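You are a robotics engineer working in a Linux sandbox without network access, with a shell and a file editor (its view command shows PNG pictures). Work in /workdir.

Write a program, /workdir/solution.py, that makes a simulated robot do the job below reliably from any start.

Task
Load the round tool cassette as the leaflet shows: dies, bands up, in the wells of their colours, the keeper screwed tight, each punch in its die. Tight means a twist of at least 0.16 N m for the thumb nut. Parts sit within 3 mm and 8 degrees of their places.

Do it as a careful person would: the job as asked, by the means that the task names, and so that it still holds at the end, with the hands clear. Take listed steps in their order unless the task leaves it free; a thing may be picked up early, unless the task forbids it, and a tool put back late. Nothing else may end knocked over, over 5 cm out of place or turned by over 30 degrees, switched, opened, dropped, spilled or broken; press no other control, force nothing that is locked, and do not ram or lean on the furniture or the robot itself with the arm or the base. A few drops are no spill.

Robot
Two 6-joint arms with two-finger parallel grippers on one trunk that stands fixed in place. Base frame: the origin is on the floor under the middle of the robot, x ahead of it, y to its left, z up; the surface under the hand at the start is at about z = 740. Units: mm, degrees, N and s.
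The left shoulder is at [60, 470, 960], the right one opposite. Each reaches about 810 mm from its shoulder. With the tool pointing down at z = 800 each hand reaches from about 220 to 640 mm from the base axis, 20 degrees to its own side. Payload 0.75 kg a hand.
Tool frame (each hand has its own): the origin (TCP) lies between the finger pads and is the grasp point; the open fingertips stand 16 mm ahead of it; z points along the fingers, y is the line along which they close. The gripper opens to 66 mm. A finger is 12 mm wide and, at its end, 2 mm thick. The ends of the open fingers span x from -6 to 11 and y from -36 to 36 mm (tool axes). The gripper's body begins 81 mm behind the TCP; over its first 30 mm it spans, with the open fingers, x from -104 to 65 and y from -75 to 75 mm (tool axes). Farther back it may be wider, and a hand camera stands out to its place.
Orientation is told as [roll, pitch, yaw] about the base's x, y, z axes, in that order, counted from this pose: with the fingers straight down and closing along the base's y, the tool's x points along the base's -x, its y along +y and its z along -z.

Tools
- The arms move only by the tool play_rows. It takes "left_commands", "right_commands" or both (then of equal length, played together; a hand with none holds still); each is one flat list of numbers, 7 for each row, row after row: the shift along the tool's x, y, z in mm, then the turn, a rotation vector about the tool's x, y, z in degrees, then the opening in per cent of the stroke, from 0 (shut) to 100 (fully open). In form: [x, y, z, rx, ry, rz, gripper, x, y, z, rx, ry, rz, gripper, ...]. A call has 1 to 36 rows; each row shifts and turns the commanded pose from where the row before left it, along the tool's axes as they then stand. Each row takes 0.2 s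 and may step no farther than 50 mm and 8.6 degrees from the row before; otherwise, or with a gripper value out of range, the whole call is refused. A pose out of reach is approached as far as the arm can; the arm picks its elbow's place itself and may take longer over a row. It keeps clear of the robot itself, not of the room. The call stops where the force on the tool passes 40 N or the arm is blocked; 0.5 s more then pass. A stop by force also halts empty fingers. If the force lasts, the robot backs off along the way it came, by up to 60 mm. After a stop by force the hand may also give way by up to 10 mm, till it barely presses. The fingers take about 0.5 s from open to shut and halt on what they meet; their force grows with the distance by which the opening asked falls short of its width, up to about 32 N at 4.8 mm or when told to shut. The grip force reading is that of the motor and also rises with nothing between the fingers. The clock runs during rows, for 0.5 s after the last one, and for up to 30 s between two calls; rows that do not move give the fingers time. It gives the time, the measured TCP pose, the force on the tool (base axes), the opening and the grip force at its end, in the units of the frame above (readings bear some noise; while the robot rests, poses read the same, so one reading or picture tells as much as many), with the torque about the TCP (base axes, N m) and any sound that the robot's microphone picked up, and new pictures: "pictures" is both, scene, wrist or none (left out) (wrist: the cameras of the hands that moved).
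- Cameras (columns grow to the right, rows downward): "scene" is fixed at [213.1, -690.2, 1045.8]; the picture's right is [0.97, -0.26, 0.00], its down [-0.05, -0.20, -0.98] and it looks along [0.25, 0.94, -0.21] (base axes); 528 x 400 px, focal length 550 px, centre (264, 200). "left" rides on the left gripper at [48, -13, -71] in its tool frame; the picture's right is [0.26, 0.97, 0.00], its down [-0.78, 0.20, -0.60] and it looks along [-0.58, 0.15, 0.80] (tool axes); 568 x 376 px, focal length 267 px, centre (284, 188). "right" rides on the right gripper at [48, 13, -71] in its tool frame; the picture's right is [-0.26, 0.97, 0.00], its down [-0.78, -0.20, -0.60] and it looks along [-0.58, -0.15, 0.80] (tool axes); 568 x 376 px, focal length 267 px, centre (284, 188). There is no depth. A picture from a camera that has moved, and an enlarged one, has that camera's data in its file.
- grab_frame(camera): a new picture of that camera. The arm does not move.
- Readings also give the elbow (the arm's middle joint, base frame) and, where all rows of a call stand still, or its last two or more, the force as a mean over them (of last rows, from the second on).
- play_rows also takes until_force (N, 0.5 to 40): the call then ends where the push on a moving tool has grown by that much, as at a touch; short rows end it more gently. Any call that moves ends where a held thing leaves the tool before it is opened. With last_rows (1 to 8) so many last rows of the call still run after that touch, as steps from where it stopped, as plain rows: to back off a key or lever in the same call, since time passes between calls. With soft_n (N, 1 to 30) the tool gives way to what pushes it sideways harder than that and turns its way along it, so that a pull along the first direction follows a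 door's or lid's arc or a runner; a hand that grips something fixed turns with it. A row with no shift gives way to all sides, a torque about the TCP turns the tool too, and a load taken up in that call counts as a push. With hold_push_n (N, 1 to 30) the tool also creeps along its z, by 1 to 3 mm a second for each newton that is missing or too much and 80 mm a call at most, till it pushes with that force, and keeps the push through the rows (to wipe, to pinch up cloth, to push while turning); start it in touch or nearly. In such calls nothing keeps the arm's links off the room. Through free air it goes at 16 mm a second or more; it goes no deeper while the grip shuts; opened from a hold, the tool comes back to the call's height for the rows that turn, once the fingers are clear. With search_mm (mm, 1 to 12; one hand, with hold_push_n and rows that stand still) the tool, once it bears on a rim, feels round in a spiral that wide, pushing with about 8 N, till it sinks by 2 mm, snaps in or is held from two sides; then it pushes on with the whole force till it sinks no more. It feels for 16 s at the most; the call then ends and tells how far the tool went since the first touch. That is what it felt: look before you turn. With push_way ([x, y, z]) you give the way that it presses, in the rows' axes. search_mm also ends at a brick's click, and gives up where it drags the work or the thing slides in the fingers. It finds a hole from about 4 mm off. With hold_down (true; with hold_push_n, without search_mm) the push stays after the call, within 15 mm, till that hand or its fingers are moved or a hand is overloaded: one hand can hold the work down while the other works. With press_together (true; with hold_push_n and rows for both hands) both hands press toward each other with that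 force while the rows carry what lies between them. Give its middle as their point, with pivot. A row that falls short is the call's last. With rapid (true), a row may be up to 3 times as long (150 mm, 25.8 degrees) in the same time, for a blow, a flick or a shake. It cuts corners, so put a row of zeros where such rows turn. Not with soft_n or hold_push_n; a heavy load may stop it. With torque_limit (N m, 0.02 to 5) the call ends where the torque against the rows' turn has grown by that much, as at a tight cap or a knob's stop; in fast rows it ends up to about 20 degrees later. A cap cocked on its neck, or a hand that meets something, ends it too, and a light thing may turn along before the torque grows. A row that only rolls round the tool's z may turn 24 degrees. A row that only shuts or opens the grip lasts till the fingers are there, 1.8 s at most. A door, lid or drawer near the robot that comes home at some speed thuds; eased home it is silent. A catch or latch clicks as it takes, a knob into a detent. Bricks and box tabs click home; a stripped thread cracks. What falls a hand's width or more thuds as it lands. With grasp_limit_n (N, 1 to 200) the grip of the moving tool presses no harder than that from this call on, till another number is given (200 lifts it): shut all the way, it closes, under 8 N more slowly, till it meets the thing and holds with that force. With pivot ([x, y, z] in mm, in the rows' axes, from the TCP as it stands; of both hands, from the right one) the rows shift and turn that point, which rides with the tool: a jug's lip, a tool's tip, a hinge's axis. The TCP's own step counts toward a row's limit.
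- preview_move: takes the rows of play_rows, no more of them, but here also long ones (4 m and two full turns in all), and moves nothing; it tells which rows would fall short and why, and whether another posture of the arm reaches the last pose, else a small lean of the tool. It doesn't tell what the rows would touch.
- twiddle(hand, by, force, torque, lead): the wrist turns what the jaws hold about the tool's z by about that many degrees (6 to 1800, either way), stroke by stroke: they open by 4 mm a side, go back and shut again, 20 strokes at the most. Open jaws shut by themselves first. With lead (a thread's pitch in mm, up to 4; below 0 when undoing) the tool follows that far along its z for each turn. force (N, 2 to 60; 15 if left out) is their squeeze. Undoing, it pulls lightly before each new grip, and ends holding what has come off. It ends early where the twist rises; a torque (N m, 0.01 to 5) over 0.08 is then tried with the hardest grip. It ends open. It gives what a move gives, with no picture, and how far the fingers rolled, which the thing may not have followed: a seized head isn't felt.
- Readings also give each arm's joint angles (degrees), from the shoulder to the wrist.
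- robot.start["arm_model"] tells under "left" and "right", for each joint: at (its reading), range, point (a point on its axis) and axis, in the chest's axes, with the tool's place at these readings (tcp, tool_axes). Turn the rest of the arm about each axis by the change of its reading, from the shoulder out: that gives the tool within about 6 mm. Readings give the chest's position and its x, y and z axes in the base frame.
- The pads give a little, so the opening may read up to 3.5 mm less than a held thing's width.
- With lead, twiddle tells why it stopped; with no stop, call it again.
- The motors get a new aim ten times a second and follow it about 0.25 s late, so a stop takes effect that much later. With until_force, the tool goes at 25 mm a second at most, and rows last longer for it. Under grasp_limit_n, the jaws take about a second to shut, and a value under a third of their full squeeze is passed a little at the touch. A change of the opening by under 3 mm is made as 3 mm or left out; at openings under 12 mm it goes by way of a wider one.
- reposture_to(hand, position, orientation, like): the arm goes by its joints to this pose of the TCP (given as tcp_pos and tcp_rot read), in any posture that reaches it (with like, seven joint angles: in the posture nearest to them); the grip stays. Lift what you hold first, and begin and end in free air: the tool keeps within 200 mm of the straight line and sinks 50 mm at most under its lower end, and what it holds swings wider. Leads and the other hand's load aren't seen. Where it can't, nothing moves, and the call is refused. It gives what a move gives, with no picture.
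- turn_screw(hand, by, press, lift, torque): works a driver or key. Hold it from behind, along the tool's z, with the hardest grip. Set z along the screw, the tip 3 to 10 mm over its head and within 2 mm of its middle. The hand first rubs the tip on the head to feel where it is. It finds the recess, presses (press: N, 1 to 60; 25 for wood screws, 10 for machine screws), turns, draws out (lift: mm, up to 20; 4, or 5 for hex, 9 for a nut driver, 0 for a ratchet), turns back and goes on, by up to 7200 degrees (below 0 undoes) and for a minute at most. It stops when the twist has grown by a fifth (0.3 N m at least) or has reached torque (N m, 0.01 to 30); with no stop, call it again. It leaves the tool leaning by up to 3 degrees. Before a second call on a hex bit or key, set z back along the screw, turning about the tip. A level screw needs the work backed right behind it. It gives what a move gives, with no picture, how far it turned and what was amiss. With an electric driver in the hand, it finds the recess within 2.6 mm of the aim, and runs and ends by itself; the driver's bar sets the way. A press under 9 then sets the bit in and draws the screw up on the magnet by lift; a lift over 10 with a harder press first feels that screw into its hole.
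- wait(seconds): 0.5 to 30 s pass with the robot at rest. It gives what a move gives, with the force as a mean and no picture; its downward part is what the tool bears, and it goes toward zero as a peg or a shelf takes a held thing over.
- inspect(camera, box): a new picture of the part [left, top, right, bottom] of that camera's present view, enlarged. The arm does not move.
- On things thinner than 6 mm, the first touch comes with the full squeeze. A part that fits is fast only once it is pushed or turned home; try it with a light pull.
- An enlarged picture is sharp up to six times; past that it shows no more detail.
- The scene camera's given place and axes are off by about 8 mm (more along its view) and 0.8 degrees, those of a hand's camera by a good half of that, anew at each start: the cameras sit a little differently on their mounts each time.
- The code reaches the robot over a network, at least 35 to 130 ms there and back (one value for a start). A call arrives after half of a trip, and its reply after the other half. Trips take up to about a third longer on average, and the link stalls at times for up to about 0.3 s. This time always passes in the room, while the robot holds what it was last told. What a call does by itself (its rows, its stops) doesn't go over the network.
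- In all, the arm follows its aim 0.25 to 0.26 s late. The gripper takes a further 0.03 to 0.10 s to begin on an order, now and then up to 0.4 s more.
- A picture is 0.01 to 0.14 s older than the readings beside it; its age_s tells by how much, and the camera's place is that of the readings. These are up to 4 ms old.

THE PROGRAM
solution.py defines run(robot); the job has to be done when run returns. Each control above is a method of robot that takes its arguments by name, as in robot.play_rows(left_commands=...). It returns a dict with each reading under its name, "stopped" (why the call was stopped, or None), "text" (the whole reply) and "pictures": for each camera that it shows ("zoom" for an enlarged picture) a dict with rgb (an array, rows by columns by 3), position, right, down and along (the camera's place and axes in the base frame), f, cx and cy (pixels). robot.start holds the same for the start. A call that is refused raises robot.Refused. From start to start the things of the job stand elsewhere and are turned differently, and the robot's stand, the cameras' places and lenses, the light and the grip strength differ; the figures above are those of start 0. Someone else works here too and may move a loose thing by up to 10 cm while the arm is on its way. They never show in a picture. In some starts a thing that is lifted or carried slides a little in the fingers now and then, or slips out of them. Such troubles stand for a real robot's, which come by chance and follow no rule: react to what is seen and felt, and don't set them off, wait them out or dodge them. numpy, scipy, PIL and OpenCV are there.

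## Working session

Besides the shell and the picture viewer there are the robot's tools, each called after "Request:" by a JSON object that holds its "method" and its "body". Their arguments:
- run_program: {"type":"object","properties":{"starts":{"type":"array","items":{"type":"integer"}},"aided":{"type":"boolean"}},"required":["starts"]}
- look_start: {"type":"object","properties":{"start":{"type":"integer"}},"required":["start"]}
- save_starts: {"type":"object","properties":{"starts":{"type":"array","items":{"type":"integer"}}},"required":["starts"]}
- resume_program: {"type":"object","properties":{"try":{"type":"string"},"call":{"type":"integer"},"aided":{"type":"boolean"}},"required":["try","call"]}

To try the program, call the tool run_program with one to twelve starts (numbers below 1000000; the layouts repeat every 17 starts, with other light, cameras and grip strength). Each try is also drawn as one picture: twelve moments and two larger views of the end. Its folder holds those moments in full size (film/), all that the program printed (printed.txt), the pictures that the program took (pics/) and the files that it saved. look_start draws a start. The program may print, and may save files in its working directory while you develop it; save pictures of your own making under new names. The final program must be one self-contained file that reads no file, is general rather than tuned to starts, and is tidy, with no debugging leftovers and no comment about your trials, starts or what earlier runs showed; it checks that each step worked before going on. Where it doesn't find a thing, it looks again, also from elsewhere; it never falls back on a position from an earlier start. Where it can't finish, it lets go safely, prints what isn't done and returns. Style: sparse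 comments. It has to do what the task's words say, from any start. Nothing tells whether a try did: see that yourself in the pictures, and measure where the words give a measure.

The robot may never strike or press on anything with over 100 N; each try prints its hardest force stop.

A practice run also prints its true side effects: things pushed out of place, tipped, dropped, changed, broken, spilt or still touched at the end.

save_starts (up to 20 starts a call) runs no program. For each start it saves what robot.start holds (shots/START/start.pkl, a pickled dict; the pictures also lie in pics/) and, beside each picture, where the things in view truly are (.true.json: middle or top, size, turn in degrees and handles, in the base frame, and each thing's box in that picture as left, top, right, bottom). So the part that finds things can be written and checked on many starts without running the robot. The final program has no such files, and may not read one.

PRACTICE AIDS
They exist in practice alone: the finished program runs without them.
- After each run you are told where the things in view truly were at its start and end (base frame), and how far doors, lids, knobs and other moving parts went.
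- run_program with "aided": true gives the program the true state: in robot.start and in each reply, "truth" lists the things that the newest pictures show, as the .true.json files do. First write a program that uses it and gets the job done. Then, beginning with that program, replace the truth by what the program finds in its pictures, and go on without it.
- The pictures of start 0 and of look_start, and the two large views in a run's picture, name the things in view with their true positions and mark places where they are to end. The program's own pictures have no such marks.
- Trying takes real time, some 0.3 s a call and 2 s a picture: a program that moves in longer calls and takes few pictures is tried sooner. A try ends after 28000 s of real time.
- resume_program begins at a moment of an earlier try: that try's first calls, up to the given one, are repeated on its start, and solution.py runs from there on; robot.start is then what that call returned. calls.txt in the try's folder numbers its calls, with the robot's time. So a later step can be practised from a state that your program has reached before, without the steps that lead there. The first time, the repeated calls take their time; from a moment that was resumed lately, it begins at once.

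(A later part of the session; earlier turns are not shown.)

```bash
cd /workdir && python3 lg.py 050 '.' 0 66 | cut -c1-230 | head -110; cat fits.py | head -30; cat src/rec.py
```

```text
== 050_start2009
[2 2s] camera left 0.86 [3.28 5.6 1.79 0.01 0.36 0.23]
[2 2s] camera left 0.85 [3.13 5.64 1.87 0.03 0.46 0.23]
[4 4s] camera right 0.82 [-0.19 -2.93 3.22 0.01 -0.23 0.2 ]
[4 4s] camera right 0.85 [-0.08 -2.98 3.42 0.01 -0.31 0.23]
[4 4s] travel right [270. -440. 1090.] level 87 room 152.9 rows 12
[5 7s] travel left [250. 220. 950.] level 87 room 39.2 rows 6
[8 10s] confirm base [(0.8, 0)] [485.52 311.46 740. 0. ]
[8 10s] fit base 0 0.8 miss [-1.53 0.36 1.57 1.89 0.14 3.08] surprise 0.8
[9 10s] confirm yellow die [(0.07, 0)] [535.27 128.98 740. 15.86]
[10 10s] confirm yellow die [(0.24, 90), (0.25, 90)] [432.84 195.25 740. 252. ]
[11 10s] confirm blue die [(0.66, 0), (0.12, 90), (0.26, 180)] [473.45 112.42 740. 0. ]
[11 10s] distinct blue die 50 57
[11 10s] fit blue die 0 0.66 miss [1.68 -0.18 -2.27 0.02 0.25 2.11] surprise 1.0
[12 10s] confirm nut [(0.33, 90), (0.3, 90)] [426.73 171.78 740. 84. ]
[13 10s] confirm yellow punch [(0.72, 0), (0.29, 90)] [418.16 181.22 740. 0. ]
[13 10s] distinct yellow punch 37 50
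[13 10s] fit yellow punch 0 0.72 miss [-1.65 1.01 1.56 0.04 0.04 -1.4 ] surprise 0.7
[13 10s] travel left [380. 220. 950.] level 89 room 35.6 rows 6
[16 15s] confirm red die [(0.1, 0), (0.05, 90), (0.29, 90), (0.08, 180)] [559.58 132.66 740. 156. ]
[17 15s] confirm yellow die [(0.09, 0), (0.12, 90), (0.0, 90), (0.12, 180)] [532.79 137.94 740. 16.6 ]
[18 15s] confirm yellow die [(0.09, 0), (0.11, 90), (0.08, 90), (0.11, 180)] [539.92 139.1 740. 17.44]
[19 15s] confirm keeper [(0.68, 0), (0.38, 0)] [431.47 5.49 740. 40. ]
[19 15s] fit keeper 0 0.68 miss [1.34 2.51 2.63 -0.16 0.39 -0.89] surprise 1.4
[20 15s] confirm nut [(0.69, 0), (0.42, 90), (0.41, 90), (0.35, 180)] [546.04 139.45 740. 0. ]
[20 15s] distinct nut 37 41
[20 15s] fit nut 0 0.69 miss [3.19 -0.24 -4.86 -0.13 -0.04 8.71] surprise 1.8
[20 15s] travel left [470. 220. 950.] level 89 room 110.4 rows 5
[22 21s] travel left [270. 440. 1090.] level 89 room 130.5 rows 11
[23 25s] travel right [470. -130. 950.] level 89 room 130.1 rows 13
[26 28s] confirm stand [(0.71, 0), (0.62, 0)] [558.18 -20.29 740. 270. ]
[26 28s] fit stand 0 0.71 miss [-1.73 4.66 -4.78 -1.11 -0.87 -3.89] surprise 0.9
[27 28s] confirm red die [(0.08, 0), (0.2, 90), (0.23, 90), (0.13, 180)] [523.84 -174.33 740. 228. ]
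[28 28s] confirm red punch [(0.61, 0)] [503.04 -180.66 740. 0. ]
[28 28s] distinct red punch 32 50
[28 28s] fit red punch 0 0.61 miss [1.84 0.07 -3.29 0.23 0.09 4.97] surprise 0.8
[28 28s] travel right [380. -130. 950.] level 89 room 112.2 rows 4
[31 33s] confirm blue punch [(0.57, 0)] [416.95 -111.35 740. 0. ]
[31 33s] distinct blue punch 30 50
[31 33s] fit blue punch 0 0.57 miss [1.44 0.38 -2.5 -0.23 0.25 3.09] surprise 0.5
[31 33s] travel right [250. -130. 950.] level 88 room 39.2 rows 6
[34 36s] confirm red die [(0.36, 90), (0.07, 90)] [515.7 -187.14 740. 84. ]
[34 36s] travel right [270. -440. 1090.] level 87 room 40.2 rows 11
[35 40s] travel left [286.67 330. 950. ] level 88 room 67.7 rows 7
[38 42s] confirm red die [(0.77, 0), (0.21, 180)] [289.8 231.25 740. 0. ]
[38 42s] distinct red die 35 50
[38 42s] fit red die 0 0.77 miss [0.53 -0.23 -2.65 0.15 0.03 -4.83] surprise 0.5
[39 42s] confirm yellow die [(0.75, 0), (0.45, 180)] [321.06 138.1 740. 14.88]
[39 42s] distinct yellow die 52 72
[39 42s] fit yellow die 0 0.75 miss [0.21 0.55 0.11 0.03 -0.12 -0. ] surprise 0.6
[39 42s] TRUTH base [484.0, 333.0, 769.0] 0.0 0 | believed loose 0 [480.76 322.44 768.79] -3
[39 42s] TRUTH stand [560.0, -35.0, 752.0] -90.0 0 | believed loose 0 [548.78 -29.37 751.81] -87
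[39 42s] TRUTH red die [301.0, 233.0, 753.0] -171.0 0 | believed loose 0 [289.74 230.77 753.05] 1
[39 42s] TRUTH yellow die [336.0, 141.0, 753.0] 47.0 0 | believed loose 0 [321.21 137.56 752.97] 15
[39 42s] TRUTH blue die [486.0, 127.0, 753.0] -72.0 0 | believed loose 0 [473.02 116.6 753.49] 1
[39 42s] TRUTH keeper [452.0, 5.0, 748.0] -75.0 0 | believed loose 0 [434.99 0.39 747.84] 43
[39 42s] TRUTH nut [559.0, 148.0, 748.0] 147.0 0 | believed loose 0 [547.03 138.86 748.59] -6
[39 42s] TRUTH yellow punch [426.0, 191.0, 771.0] -128.0 0 | believed loose 0 [417.19 183. 770.75] 4
[39 42s] TRUTH red punch [505.0, -184.0, 771.0] 100.0 0 | believed loose 0 [501.81 -180.69 771.17] -3
[39 42s] TRUTH blue punch [422.0, -117.0, 771.0] -150.0 0 | believed loose 0 [415.79 -112.55 771. ] -1
[39 42s] plan red die left cost 0.3 lean 0 yaw -49 open 56.0 rest None
[39 42s] travel left [291.71 228.51 852.55] level 88 room 19.2 rows 8
[41 47s] fit red die 0 0.7 miss [-3.03 -1.72 -0.22 0.17 -0.1 -1.66] surprise 2.1
[43 49s] fit red die 0 0.74 miss [-0.24 0.7 1.08 -0.01 -0.02 -0.15] surprise 1.9
[44 51s] at grip [-1.09 -0.2 -0.14]
[47 54s] held red die 0.73 [1.7 -2.16 -0.57 -0.34 0.19 0.03] gap 33.5
[47 54s] TRUTH red die [303.0, 234.0, 795.0] -172.0 0 | believed held 0 [0. 0. 13.] 0
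[47 54s] TRUTH base [484.0, 333.0, 769.0] 0.0 0 | believed loose 0 [478.21 322.75 769.03] -2
[47 54s] put 0.2 5.5
[47 54s] travel left [479.58 353.62 847.9 ] level 124 room 3.0 rows 10
[49 57s] fit base 0 0.85 miss [-0.92 -2.77 0.87 0.17 0.1 0.04] surprise 1.4
[50 57s] held red die 0.71 [0.05 -0.06 -0.05 -0.04 -0.01 -0.02] gap 33.5
[50 57s] put 0.2 5.5
[52 60s] fit base 0 0.8 miss [0.06 0.23 0.18 -0.14 0.13 0.17] surprise 1.0
[53 60s] held red die 0.71 [-0.04 0.02 0.02 0.05 0.09 -0.01] gap 33.5
[54 62s] hover [0.18 -1.39 -0.93] [-0.2 -0.22 0.1 ]
[56 64s] hover [0.79 0.95 -0.29] [0.07 -0.09 0.01]
[58 67s] hover [0.39 -0.28 -0.14] [0.14 0.26 0.21]
[59 68s] lowered 4.0 [4.14 -0.08 11.45] [-10.9, 2.9, 14.3]
[60 73s] lowered 4.0 [5. 0.14 11.76] [12.7, -4.1, 0.4]
[61 77s] lowered 4.0 [4.55 0.41 11.65] [12.3, -4.9, 0.4]
[63 79s] held red die 0.7 [-0.11 0.14 0.11 0.43 0.27 -0.02] gap 33.5
[63 79s] put 0.2 5.5
[63 79s] travel left [478.57 356.33 847.51] level 0 room 3.0 rows 3
[65 81s] fit base 0 0.81 miss [-0.1 -0.38 -0.07 -0.07 0.03 -0.1 ] surprise 1.2
[66 81s] held red die 0.7 [0.06 0.01 -0.05 0.06 -0.08 -0.02] gap 33.5
[66 81s] put 0.2 5.5
import sys
from dev import *
d=sorted(glob.glob(f'/workdir/runs/{sys.argv[1]}*'))[0]
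lo,hi=(int(sys.argv[2]),int(sys.argv[3])) if len(sys.argv)>3 else (0,9999)
fs=[f for f in sorted(glob.glob(d+'/fit_*.jpg')) if lo<=int(os.path.basename(f).split('_')[1])<=hi]
cols=int(sys.argv[4]) if len(sys.argv)>4 else 6
w=min(1920//cols,640)
sheet([cv2.imread(f) for f in fs],cols=cols,cell=(w,int(w*.8)),labels=[os.path.basename(f)[4:-4] for f in fs])
import pickle, time
np.set_printoptions(precision=2, suppress=True, linewidth=200)
LOG = open('log.txt', 'w'); DUMPS = [0]; REC = [None]
def log(*a):
    print(f'[{REC[0].n if REC[0] else 0} {REC[0].clock if REC[0] else 0:.0f}s]', *a, file=LOG, flush=True)
def dump(view, shape, C):
    im = np.clip(view.rgb, 0, 255).astype(np.uint8)[..., ::-1].copy()
    X = shape.outline(inv(C)[:3, 3])[0]; Y = apply(C, X)
    for u, o in zip(view.pixel(Y), view.open_to(Y)):
        if np.abs(u).max() < 3000: cv2.circle(im, (int((u[0] - .5) * 16), int((u[1] - .5) * 16)), 16, (0, 255, 0) if o else (255, 0, 255), -1, cv2.LINE_AA, 4)
    DUMPS[0] += 1; cv2.imwrite(f'fit_{REC[0].n:03d}_{DUMPS[0]:03d}.jpg', im)
class Recorder:
    def __init__(s, robot):
        s._r = robot; s.start = robot.start; s.Refused = robot.Refused; s.f = open('log.pkl', 'wb'); s.n = 0; REC[0] = s; s.truth = {}; s.clock = 0
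        s.put('start', {}, robot.start)
    def put(s, name, kw, r):
        r = dict(r); s.clock = r.get('clock', s.clock)
        for t in r.get('truth') or (): s.truth[t['name']] = t
        if r.get('pictures'):
            r['pictures'] = {k: dict(v, rgb=cv2.imencode('.png', np.ascontiguousarray(v['rgb']))[1]) for k, v in r['pictures'].items()}
        pickle.dump((name, kw, r), s.f); s.f.flush()
    def __getattr__(s, name):
        def call(**kw):
            r = getattr(s._r, name)(**kw); s.n += 1; s.put(name, kw, r); return r
        return call
def truth_name(p, T):
    for n in T:
        if (p.kind in n.split()[-1:] or (p.kind == 'keeper' and 'keeper' in n)) and (not p.colour or p.colour in n): return n
def from_truth(b, robot):
    for p in b.parts:
        n = truth_name(p, robot.truth)
        if n and robot.truth[n]['tilt'] < 10: p.put(robot.truth[n]['centre'], robot.truth[n]['yaw'], 0, 3.0, 3.0)


def save_state(b):
    d = dict(belief=b.belief.__dict__, start={k: v for k, v in b.robot.start.items() if k != 'truth'}, truth=b.robot.truth, n=b.robot.n,
             arms=[{k: (v.name if k == 'load' and v else v) for k, v in a.__dict__.items() if k not in ('robot', 'belief', 'chain', 'reply')} for a in b.arms],
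             tight=b.tight, twists=b.twists, wall=b.wall, parts=[{k: v for k, v in p.__dict__.items() if k not in ('belief', 'shape')} for p in b.parts])
    pickle.dump(d, open(f'state_{b.robot.n:03d}.pkl', 'wb')); log('state saved')
def load_state(robot, path):
    d = pickle.load(open(path, 'rb')); now = robot.start; robot.start = d['start']; robot.n = d['n']; robot.truth = d['truth']
    b = Job(robot); b.tight, b.wall = d.get('tight', False), d.get('wall', 570); b.belief.__dict__.update(d['belief']); b.twists = d.get('twists', [])
    for p, s in zip(b.parts, d['parts']): p.__dict__.update({k: s[k] for k in ('pitch', 'turn', 'state', 'last', 'askew')})
    for a, s in zip(b.arms, d['arms']):
        a.__dict__.update(s); a.load = next((p for p in b.parts if p.name == s['load']), None)
    return b
def tell(b, *parts):
    for p in parts:
        t = b.robot.truth.get(truth_name(p, b.robot.truth)); T = b.where(p) if p.state not in ('lost', 'held') else np.eye(4)
        log('TRUTH', p.name, *([t['centre'], t['yaw'], t['tilt']] if t else []), '| believed', p.state, p.pitch, apply(T, p.height / 2 * EZ), round(bearing(T[:3, 2 if p.pitch == 90 else 0])))
def text(r):
    return ' | '.join(l for l in r['text'].split('\n') if not any(k in l for k in ('chest', 'elbow', 'joint angles', 'joints allow')))
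```

```bash
cd /workdir && python3 fits.py 050 47 66 3; cat src/b_arm.py; sed -n 1,140p src/d_parts.py
```

```text
# ---------------------------------------------------------------- the arms

def turns(axis, deg):
    """Rotations about the y (1) or z (2) axis, for an array of angles."""
    a = np.radians(deg)
    R = np.zeros(np.shape(a) + (3, 3))
    i, j = (axis + 1) % 3, (axis + 2) % 3
    R[..., axis, axis] = 1
    R[..., i, i] = R[..., j, j] = np.cos(a)
    R[..., j, i], R[..., i, j] = np.sin(a), -np.sin(a)
    return R


class Chain:
    """Waist, shoulder, elbow, forearm roll, wrist pitch and wrist roll of one arm."""

    def __init__(self, model, chest):
        point, tcp = apply(chest, model['point']), apply(chest, model['tcp'])
        self.shoulder, upper = point[1], point[3] - point[1]
        self.upper, self.fore, self.hand = norm(upper), norm(point[5] - point[3]), norm(tcp - point[5])
        bend = math.degrees(math.acos(upper[2] / self.upper)) - model['at'][1]
        limits = np.delete(model['range'], 2, axis=0) + np.array([0, bend, -bend, 0, 0, 0])[:, None]
        self.low = np.maximum(limits[:, 0] + 6, [-110, -60, 20, -100, 15, -180])
        self.high = np.minimum(limits[:, 1] - [6, 2, 6, 6, 6, 6], [110, 90, 140, 100, 120, 180])

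    def forward(self, q):
        q = np.moveaxis(np.asarray(q, float), -1, 0)
        waist = turns(2, q[0])
        fore = waist @ turns(1, q[1] + q[2])
        T = np.zeros(q.shape[1:] + (4, 4))
        T[..., :3, :3] = fore @ turns(2, q[3]) @ turns(1, q[4]) @ turns(2, q[5])
        T[..., :3, 3] = (self.shoulder + self.upper * (waist @ turns(1, q[1]))[..., 2]
                         + self.fore * fore[..., 2] + self.hand * T[..., :3, 2])
        T[..., 3, 3] = 1
        return T

    def inverse(self, T):
        """Joint angles; a pose out of reach gives a straight elbow."""
        w = np.moveaxis(T[..., :3, 3] - self.hand * T[..., :3, 2] - self.shoulder, -1, 0)
        cos = ((w ** 2).sum(0) - self.upper ** 2 - self.fore ** 2) / (2 * self.upper * self.fore)
        elbow = np.arccos(np.clip(cos, -1, 1))
        shoulder = np.arctan2(np.hypot(w[0], w[1]), w[2]) - np.arctan2(
            self.fore * np.sin(elbow), self.upper + self.fore * np.cos(elbow))
        waist = np.arctan2(w[1], w[0])
        fore = turns(2, np.degrees(waist)) @ turns(1, np.degrees(shoulder + elbow))
        M = np.swapaxes(fore, -1, -2) @ T[..., :3, :3]
        return np.degrees(np.stack([waist, shoulder, elbow, np.arctan2(M[..., 1, 2], M[..., 0, 2]),
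                                    np.arccos(np.clip(M[..., 2, 2], -1, 1)),
                                    np.arctan2(M[..., 2, 1], -M[..., 2, 0])], -1))

    def room(self, q):
        """Degrees left to the nearest joint limit."""
        return np.minimum(q - self.low, self.high - q).min(-1)

    def jacobian(self, q, point=(0, 0, 0)):
        T = self.forward(q + np.vstack([np.zeros(6), 0.01 * np.eye(6)]))
        p = T[:, :3, :3] @ np.asarray(point, float) + T[:, :3, 3]
        return np.c_[p[1:] - p[0], rotvec(T[1:, :3, :3] @ T[0, :3, :3].T)].T / 0.01


class Belief:
    """One Kalman filter for the errors of both arms and the places of the parts."""

    def __init__(self):
        self.x, self.P, self.slots = np.zeros(0), np.zeros((0, 0)), {}

    def reset(self, name, value, sigma):
        if name not in self.slots:
            self.slots[name] = np.arange(len(value)) + len(self.x)
            self.x, self.P = np.pad(self.x, (0, len(value))), np.pad(self.P, (0, len(value)))
        i = self.slots[name]
        self.x[i], self.P[i], self.P[:, i] = value, 0, 0
        self.loosen(name, sigma)

    def loosen(self, name, sigma):
        i = self.slots[name]
        self.P[i, i] += np.square(sigma)

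    def __getitem__(self, name):
        return self.x[self.slots[name]]

    def linearise(self, names, model, x):
        """The pose that `model` predicts from the state x, and its slopes as twists."""
        split = lambda y: [y[self.slots[name]] for name in names]
        T, J = model(*split(x)), np.zeros((6, len(x)))
        for i in np.concatenate([self.slots[name] for name in names]):
            y = x.copy()
            y[i] += 0.01
            J[:, i] = untwist(inv(T) @ model(*split(y))) / 0.01
        return T, J

    def predict(self, names, model):
        T, J = self.linearise(names, model, self.x)
        return T, J @ self.P @ J.T

    def update(self, names, model, seen, noise):
        x = self.x
        for _ in range(3):
            T, J = self.linearise(names, model, x)
            gain = self.P @ J.T @ np.linalg.inv(J @ self.P @ J.T + noise)
            x = self.x + gain @ (J @ (x - self.x) - untwist(inv(seen) @ T))
        self.x, self.P = x, self.P - gain @ J @ self.P
        self.P = (self.P + self.P.T) / 2


def between(A, B):
    """Poses from A (left out) to B, no farther apart than a row may step."""
    step = untwist(inv(A) @ B)
    n = math.ceil(max(norm(step[:3]) / 49.5, norm(step[3:]) / 8.5, 1e-6))
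    return [blend(A, B, (i + 1) / n) for i in range(n)]


class Blocked(Exception):
    """A step could not be done as planned."""


class Arm:
    """Moves one hand to true poses, making up for the joints' offsets, friction and sag."""

    STROKE = 66.0
    FRICTION = np.array([0.14, 1.1, 0.38, 0.15, 0.2, 0.12])
    # joint offsets, camera mount, shift of the whole arm, bending of the joints under their load
    ERRORS = np.r_[[2, 1.5, 1.5, 3, 3, 3], [4, 4, 6, 0.4, 0.4, 0.5], [2, 2, 4], [0, 0.04, 0.06, 0.1, 0.1, 0]]

    def __init__(self, robot, side, belief):
        self.robot, self.side, self.belief = robot, side, belief
        self.sign = 1 if side == 'left' else -1
        start = robot.start
        self.chain = Chain(start['arm_model'][side], pose(np.array(start['chest axes']).T, start['chest position']))
        belief.reset(side, 0 * self.ERRORS, self.ERRORS)
        self.note(start)
        camera = View(start['pictures'][side]).T
        self.mount = pose(self.read[:3, :3].T @ camera[:3, :3], (48.0, -12.6 * self.sign, -71.1))
        self.camera_shift = (self.read @ self.mount - camera)[:3, 3]
        self.gains = white_balance(View(start['pictures'][side]))
        self.opening, self.load, self.grasp, self.span = self.STROKE, None, None, 0.0
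        self.play = np.c_[np.zeros(6), self.FRICTION]
        self.play_cov = np.array([np.diag([0.0, (0.03 + 0.12 * f) ** 2]) for f in self.FRICTION])
        self.lose_aim()

    def note(self, reply):
        get = lambda name: reply[self.side + '_' + name]
        self.read = pose(Rotation.from_euler('xyz', get('tcp_rot'), degrees=True).as_matrix() @ DOWN, get('tcp_pos'))
        self.q, self.gap, self.reply = self.chain.inverse(self.read), get('finger_gap'), reply

    def lose_aim(self):
        """After the robot has steered by itself, the commanded pose is only known roughly."""
        self.aim = self.read.copy()
        self.play[:, 0] = 0
        self.play_cov[:, 0, 0] = 1.0
        self.play_cov[:, 0, 1] = self.play_cov[:, 1, 0] = 0

    def offsets(self, q, errors):
        lever = (self.chain.forward(q + 0.01 * np.eye(6))[:, 2, 3] - self.chain.forward(q)[2, 3]) / 0.01
        return errors[:6] + errors[15:] * lever

    def tool(self, q=None, errors=None):
        q = self.q if q is None else q
        errors = self.belief[self.side] if errors is None else errors
        return shifted(self.chain.forward(q + self.offsets(q, errors)), errors[12:15])

    def eye(self, errors=None):
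        errors = self.belief[self.side] if errors is None else errors
        return self.mount @ twist(errors[6:12])

    def joints(self, T):
        """The readings at which the tool truly stands at T (one pose or many)."""
        errors = self.belief[self.side]
        T = np.array(T)
        T[..., :3, 3] -= errors[12:15]
        q = self.chain.inverse(T)
        return q - (self.offsets(q - errors[:6], errors) if q.ndim == 1 else errors[:6])

    def reaches(self, T):
        q = self.joints(T)
        return (self.chain.room(q) >= 0) & (q[..., 2] + self.belief[self.side][2] > 12)

    def send(self, aims, **options):
        for first in range(0, len(aims), 36):
            rows = []
            for T in aims[first:first + 36]:
                rows += [*untwist(inv(self.aim) @ T), 100 * self.opening / self.STROKE]
                self.aim = T
            self.note(self.robot.play_rows(**{self.side + '_commands': [float(v) for v in rows]}, **options))
            if self.reply['stopped'] or 'out of reach' in self.reply['text']:
                self.lose_aim()
                raise Blocked(f"{self.side} hand: {self.reply['stopped'] or 'out of reach'}")

    def follow(self, path, rest=1, learn=True, **options):
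        """Play a path of joint readings, each joint's command leading it by its friction."""
        start, lead = self.q, self.chain.inverse(self.aim) - self.q
        aims, way, mark = [self.aim], np.zeros(6), start
        for q in path:
            moving = np.abs(q - mark) > 0.04
            way, mark = np.where(moving, np.sign(q - mark), way), np.where(moving, q, mark)
            lead = np.where(way != 0, self.play[:, 0] + way * self.play[:, 1], lead)
            aims += between(aims[-1], self.chain.forward(q + lead))
        self.send(aims[1:] + aims[-1:] * rest, **options)
        travel = np.abs(self.q - start)
        self.belief.loosen(self.side, np.r_[0.004 * np.sqrt(travel + travel[:3].sum()), np.zeros(15)])
        self.play_cov[:, 0, 0] += 0.03 ** 2 + (0.008 * norm(travel[:5]) + 0.002 * travel[5]) ** 2
        for j in np.flatnonzero(way) if learn else ():
            if travel[j] > 0.08 or way[j] * (path[-1][j] - self.q[j]) > 0.06:
                h, P = np.array([1.0, way[j]]), self.play_cov[j]
                gain = P @ h / (h @ P @ h + 0.08 ** 2)
                self.play[j] += gain * np.clip(path[-1][j] + lead[j] - self.q[j] - h @ self.play[j], -3, 3)
                P -= np.outer(gain, h @ P)
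        self.play[:, 1] = np.clip(self.play[:, 1], 0.5 * self.FRICTION, 2 * self.FRICTION)

    def straight(self, start, goal, step=25.0):
        """A path along a straight line that slows down towards its end."""
        d = untwist(inv(start) @ goal)
        n = math.ceil(1.5 * max(norm(d[:3]) / step, norm(d[3:]) / 7, 0.1))
        return [self.joints(blend(start, goal, math.sin(math.pi / 2 * (k + 1) / n))) for k in range(n)]

    def sweep(self, corners):
        """A path through these joint readings that starts and ends gently."""
        fine = np.vstack([np.linspace(a, b, 20, endpoint=False) for a, b in zip(corners, corners[1:])] + [corners[-1]])
        T = self.chain.forward(fine)
        shift = np.linalg.norm(np.diff(T[:, :3, 3], axis=0), axis=1)
        turn = np.linalg.norm(rotvec(T[1:, :3, :3] @ np.swapaxes(T[:-1, :3, :3], 1, 2)), axis=1)
        rows = np.r_[0, np.cumsum(np.maximum(np.maximum(shift / 40, turn / 7.8), 1e-6))]
        speed = np.r_[0.4, np.ones(max(math.ceil(rows[-1] - 1.2), 0)), 0.6, 0.2]
        at = np.cumsum(speed) / speed.sum() * rows[-1]
        return list(np.array([np.interp(at, rows, joint) for joint in fine.T]).T)

    def line(self, goal, step=25.0, **options):
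        self.follow(self.straight(self.tool(), goal, step), **options)

    def corner(self, first, goal, step=25.0):
        self.follow(self.straight(self.tool(), first, step) + self.straight(first, goal))

    def settle(self, goal, point, within, tries=5):
        """Nudge the joints till `point` of the tool stands over its place; its height matters little."""
        weight = np.array([3, 3, 0.4, 1.5, 1.5, 1.0])
        for left in range(tries, -1, -1):
            now = self.tool()
            miss = np.r_[apply(goal, point) - apply(now, point), rotvec(goal[:3, :3] @ now[:3, :3].T)]
            if not left or (norm(miss[:2]) < within and abs(miss[2]) < 2.5 and norm(miss[3:]) < 1.2):
                return norm(miss[:2])
            A = np.vstack([weight[:, None] * self.chain.jacobian(self.q, point), np.diag([1, 4, 2, 1, 1, 1])])
            self.follow([self.q + np.linalg.lstsq(A, np.r_[weight * miss, np.zeros(6)], rcond=None)[0]])

    def press(self, goal):
        """Come down to the goal and bear on by the shoulder alone, as the wrist would carry the hand aside."""
        path = self.straight(self.tool(), goal, 4.5)
        self.follow(path + [path[-1] + (0, 0.5, 0, 0, 0, 0)], rest=2, learn=False)

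    def relax(self):
        """Stop pressing on whatever the hand touches, but do not turn the wrist back."""
        q = np.r_[(self.q + self.play[:, 0])[:5], self.chain.inverse(self.aim)[5]]
        self.send(between(self.aim, self.chain.forward(q)))

    def roll(self, to, step=23.9, **options):
        """Turn the wrist alone. False if the torque stopped it."""
        by = to - self.chain.inverse(self.aim)[5]
        n = math.ceil(abs(by) / step + 1e-6)
        try:
            self.send([self.aim @ pose(rot(EZ * by * min(k, n) / n)) for k in range(1, n + 2)], **options)
        except Blocked:
            if 'torque' not in (self.reply['stopped'] or ''):
                raise
        return not self.reply['stopped']

    def twist(self):
        """The torque against the wrist's roll, the joint's own friction included."""
        return -np.dot(self.reply[self.side + '_torque'], self.read[:3, 2])

    def fingers(self, opening, **options):
        self.opening = min(opening, self.STROKE)
        self.send([self.aim] * 2, **options)

    def look(self, at=None, radius=0.0):
        """A picture from the hand; with `at`, an enlarged one of that ball."""
        if at is None:
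            picture = self.robot.grab_frame(camera=self.side)['pictures'][self.side]
        else:
            wide = View(self.robot.start['pictures'][self.side])
            wide.T = self.tool() @ self.eye()
            ring = at + radius * np.array([wide.T[:3, :2] @ heading(a)[:2] for a in range(0, 360, 45)])
            uv = wide.project(ring)
            low, high = np.clip(uv.min(0), 0, wide.size - 40), np.clip(uv.max(0), 40, wide.size)
            box = [float(v) for v in (*low, *np.maximum(high, low + 20))]
            picture = self.robot.inspect(camera=self.side, box=box)['pictures']['zoom']
        return self.own(View(picture, self.gains))

    def own(self, view):
        """Give a picture from this hand its true camera pose."""
        if view.arm is None:
            view.arm, self.q = self, self.chain.inverse(shifted(view.T, self.camera_shift) @ inv(self.mount))
        view.T = self.tool() @ self.eye()
        return view


# ---------------------------------------------------------------- the parts

WELLS = {'red': 90.0, 'yellow': 210.0, 'blue': 330.0}
WELL_RING, BASE_TOP, POST_TOP, STUD_TOP = 33.0, 18.0, 46.0, 58.0
TIP_LENGTH = 16.0
TIP_WIDTH = {'red': 14.0, 'yellow': 13.0, 'blue': 7.0}


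def base_shape():
    s = Shape()
    s.solid(59.9, 0, BASE_TOP - 0.8)
    s.solid(7.5, BASE_TOP, POST_TOP - 0.8)
    s.solid(3.7, POST_TOP, STUD_TOP - 0.8)
    for colour, angle in WELLS.items():
        at = WELL_RING * heading(angle)
        s.circle(22.4, BASE_TOP, colour, 1, at)
        s.circle(18.43, BASE_TOP, colour, -1, at)
    s.circle(59.2, BASE_TOP, weight=0.5)
    s.circle(3.0, STUD_TOP, weight=0.5)
    return s


def die_shape(colour):
    s = Shape()
    s.solid(17.0, 1.0, 25.0)
    s.circle(17.05, 15.0, colour, 1)
    s.circle(17.05, 23.1, colour, -1)
    s.circle(16.0, 26.0)
    s.circle(17.0, 25.0, weight=0.5)
    s.circle(17.0, 1.0, weight=0.5)
    s.circle(16.0, 0.0)
    if colour == 'yellow':
        s.hexagon(15.4, 26.0)
    else:
        s.circle(TIP_WIDTH[colour] / 2 + 1.22, 26.0)
    s.flank(17.05, 15.0, 23.0, colour)
    s.flank(17.0, 1.0, 15.0, weight=0.5)
    return s


def punch_shape(colour):
    s = Shape()
    r = TIP_WIDTH[colour] / 2
    s.solid(9.0, TIP_LENGTH + 0.4, 61.0)
    s.solid(r, 0.3, TIP_LENGTH + 0.4)
    s.circle(9.05, 46.0, colour, 1)
    s.circle(9.05, 58.1, colour, -1)
    s.circle(8.0, 62.0)
    s.circle(9.0, 61.0, weight=0.5)
    s.circle(9.0, TIP_LENGTH + 0.4)
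    s.flank(9.05, 46.0, 58.0, colour)
    s.flank(9.0, TIP_LENGTH, 46.0)
    if colour != 'yellow':
        s.circle(r, 0.3)
        s.flank(r, 0.5, TIP_LENGTH)
    return s


def hexagon_tip_shape():
    s = Shape()
    s.solids = punch_shape('yellow').solids
    s.hexagon(TIP_WIDTH['yellow'], 0.0)
    for angle in range(0, 360, 60):
        corner = heading(angle) * TIP_WIDTH['yellow'] / math.sqrt(3)
        s.line(corner, corner + TIP_LENGTH * EZ)
    return s


def keeper_shape(holes=True):
    s = Shape()
    s.solid(49.0, 0.5, 4.3, bores=[(WELL_RING * heading(angle)[:2], 10.0) for angle in WELLS.values()])
    s.solid(13.0, 4.3, 16.3)
    s.circle(48.4, 5.0, weight=0.5)
    s.circle(49.0, 4.3)
    s.circle(49.0, 0.5, weight=0.5)
    s.circle(12.3, 17.0)
    s.circle(13.0, 5.0, weight=0.5)
    s.flank(13.0, 5.0, 16.0)
    if holes:
        s.hexagon(15.8, 17.0)
        for angle in WELLS.values():
            s.circle(11.1, 5.0, at=WELL_RING * heading(angle))
    return s


def nut_shape():
    s = Shape()
    s.solid(15.0, 5.8, 15.3)
    s.solid(8.9, 0.7, 5.8)
    s.circle(15.25, 6.0, 'brass', weight=0.5)
    s.circle(14.37, 16.0)
    s.circle(5.28, 16.0)
    s.circle(14.37, 5.0)
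    s.circle(8.5, 0.0)
    s.circle(5.0, 0.0)
    s.flank(15.25, 6.0, 15.0, 'brass')
    return s


def stand_shape():
    s = Shape()
    for x in range(-48, 49, 24):
        s.solid(25.0, 0.0, 23.0, (x, 0))
    top = [(73, -28, 24), (73, 28, 24), (-73, 28, 24), (-73, -28, 24)]
    for a, b in zip(top, top[1:] + top[:1]):
        s.line(a, b, 'brass')
    for x, r in ((-45, 7.7), (0, 8.2), (45, 4.2)):
        s.circle(r, 24.0, 'dark', at=(x, 0), weight=0.5)
    return s


def finger_corners(gap, grow=0.0):
    """Corners of both fingers in the tool frame, level by level from the tip."""
    levels = [(15.2, -1.3, 8.5, 0.0, 1.8), (-7.0, -8.5, 13.0, 1.8, 11.8), (-24.0, -15.0, 19.0, 3.5, 21.0),
              (-47.0, -27.0, 28.0, 5.5, 29.0), (-62.0, -22.0, 22.0, 6.0, 29.0)]
    return [np.array([[(x, side * (gap / 2 + y), z + grow) for x in (back - grow, front + grow)
                       for y in (inner - grow, outer + grow)] for z, back, front, inner, outer in levels])
            for side in (1, -1)]


def finger_hulls(gap):
    return [Hull(corners.reshape(-1, 3)) for corners in finger_corners(gap, 0.8)]


def fingers_shape(gap):
    s = Shape()
    rim = np.array([(12.8, 11.58, -7.0), (8.45, 1.62, 15.04), (8.45, 0.03, 15.04),
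                    (-1.25, -0.13, 14.68), (-14.05, 3.44, -21.0)]) + gap / 2 * EY
    for points in (rim, (rim * (1, -1, 1))[::-1]):
            s.line(a, b, 'dark')
    return s
```

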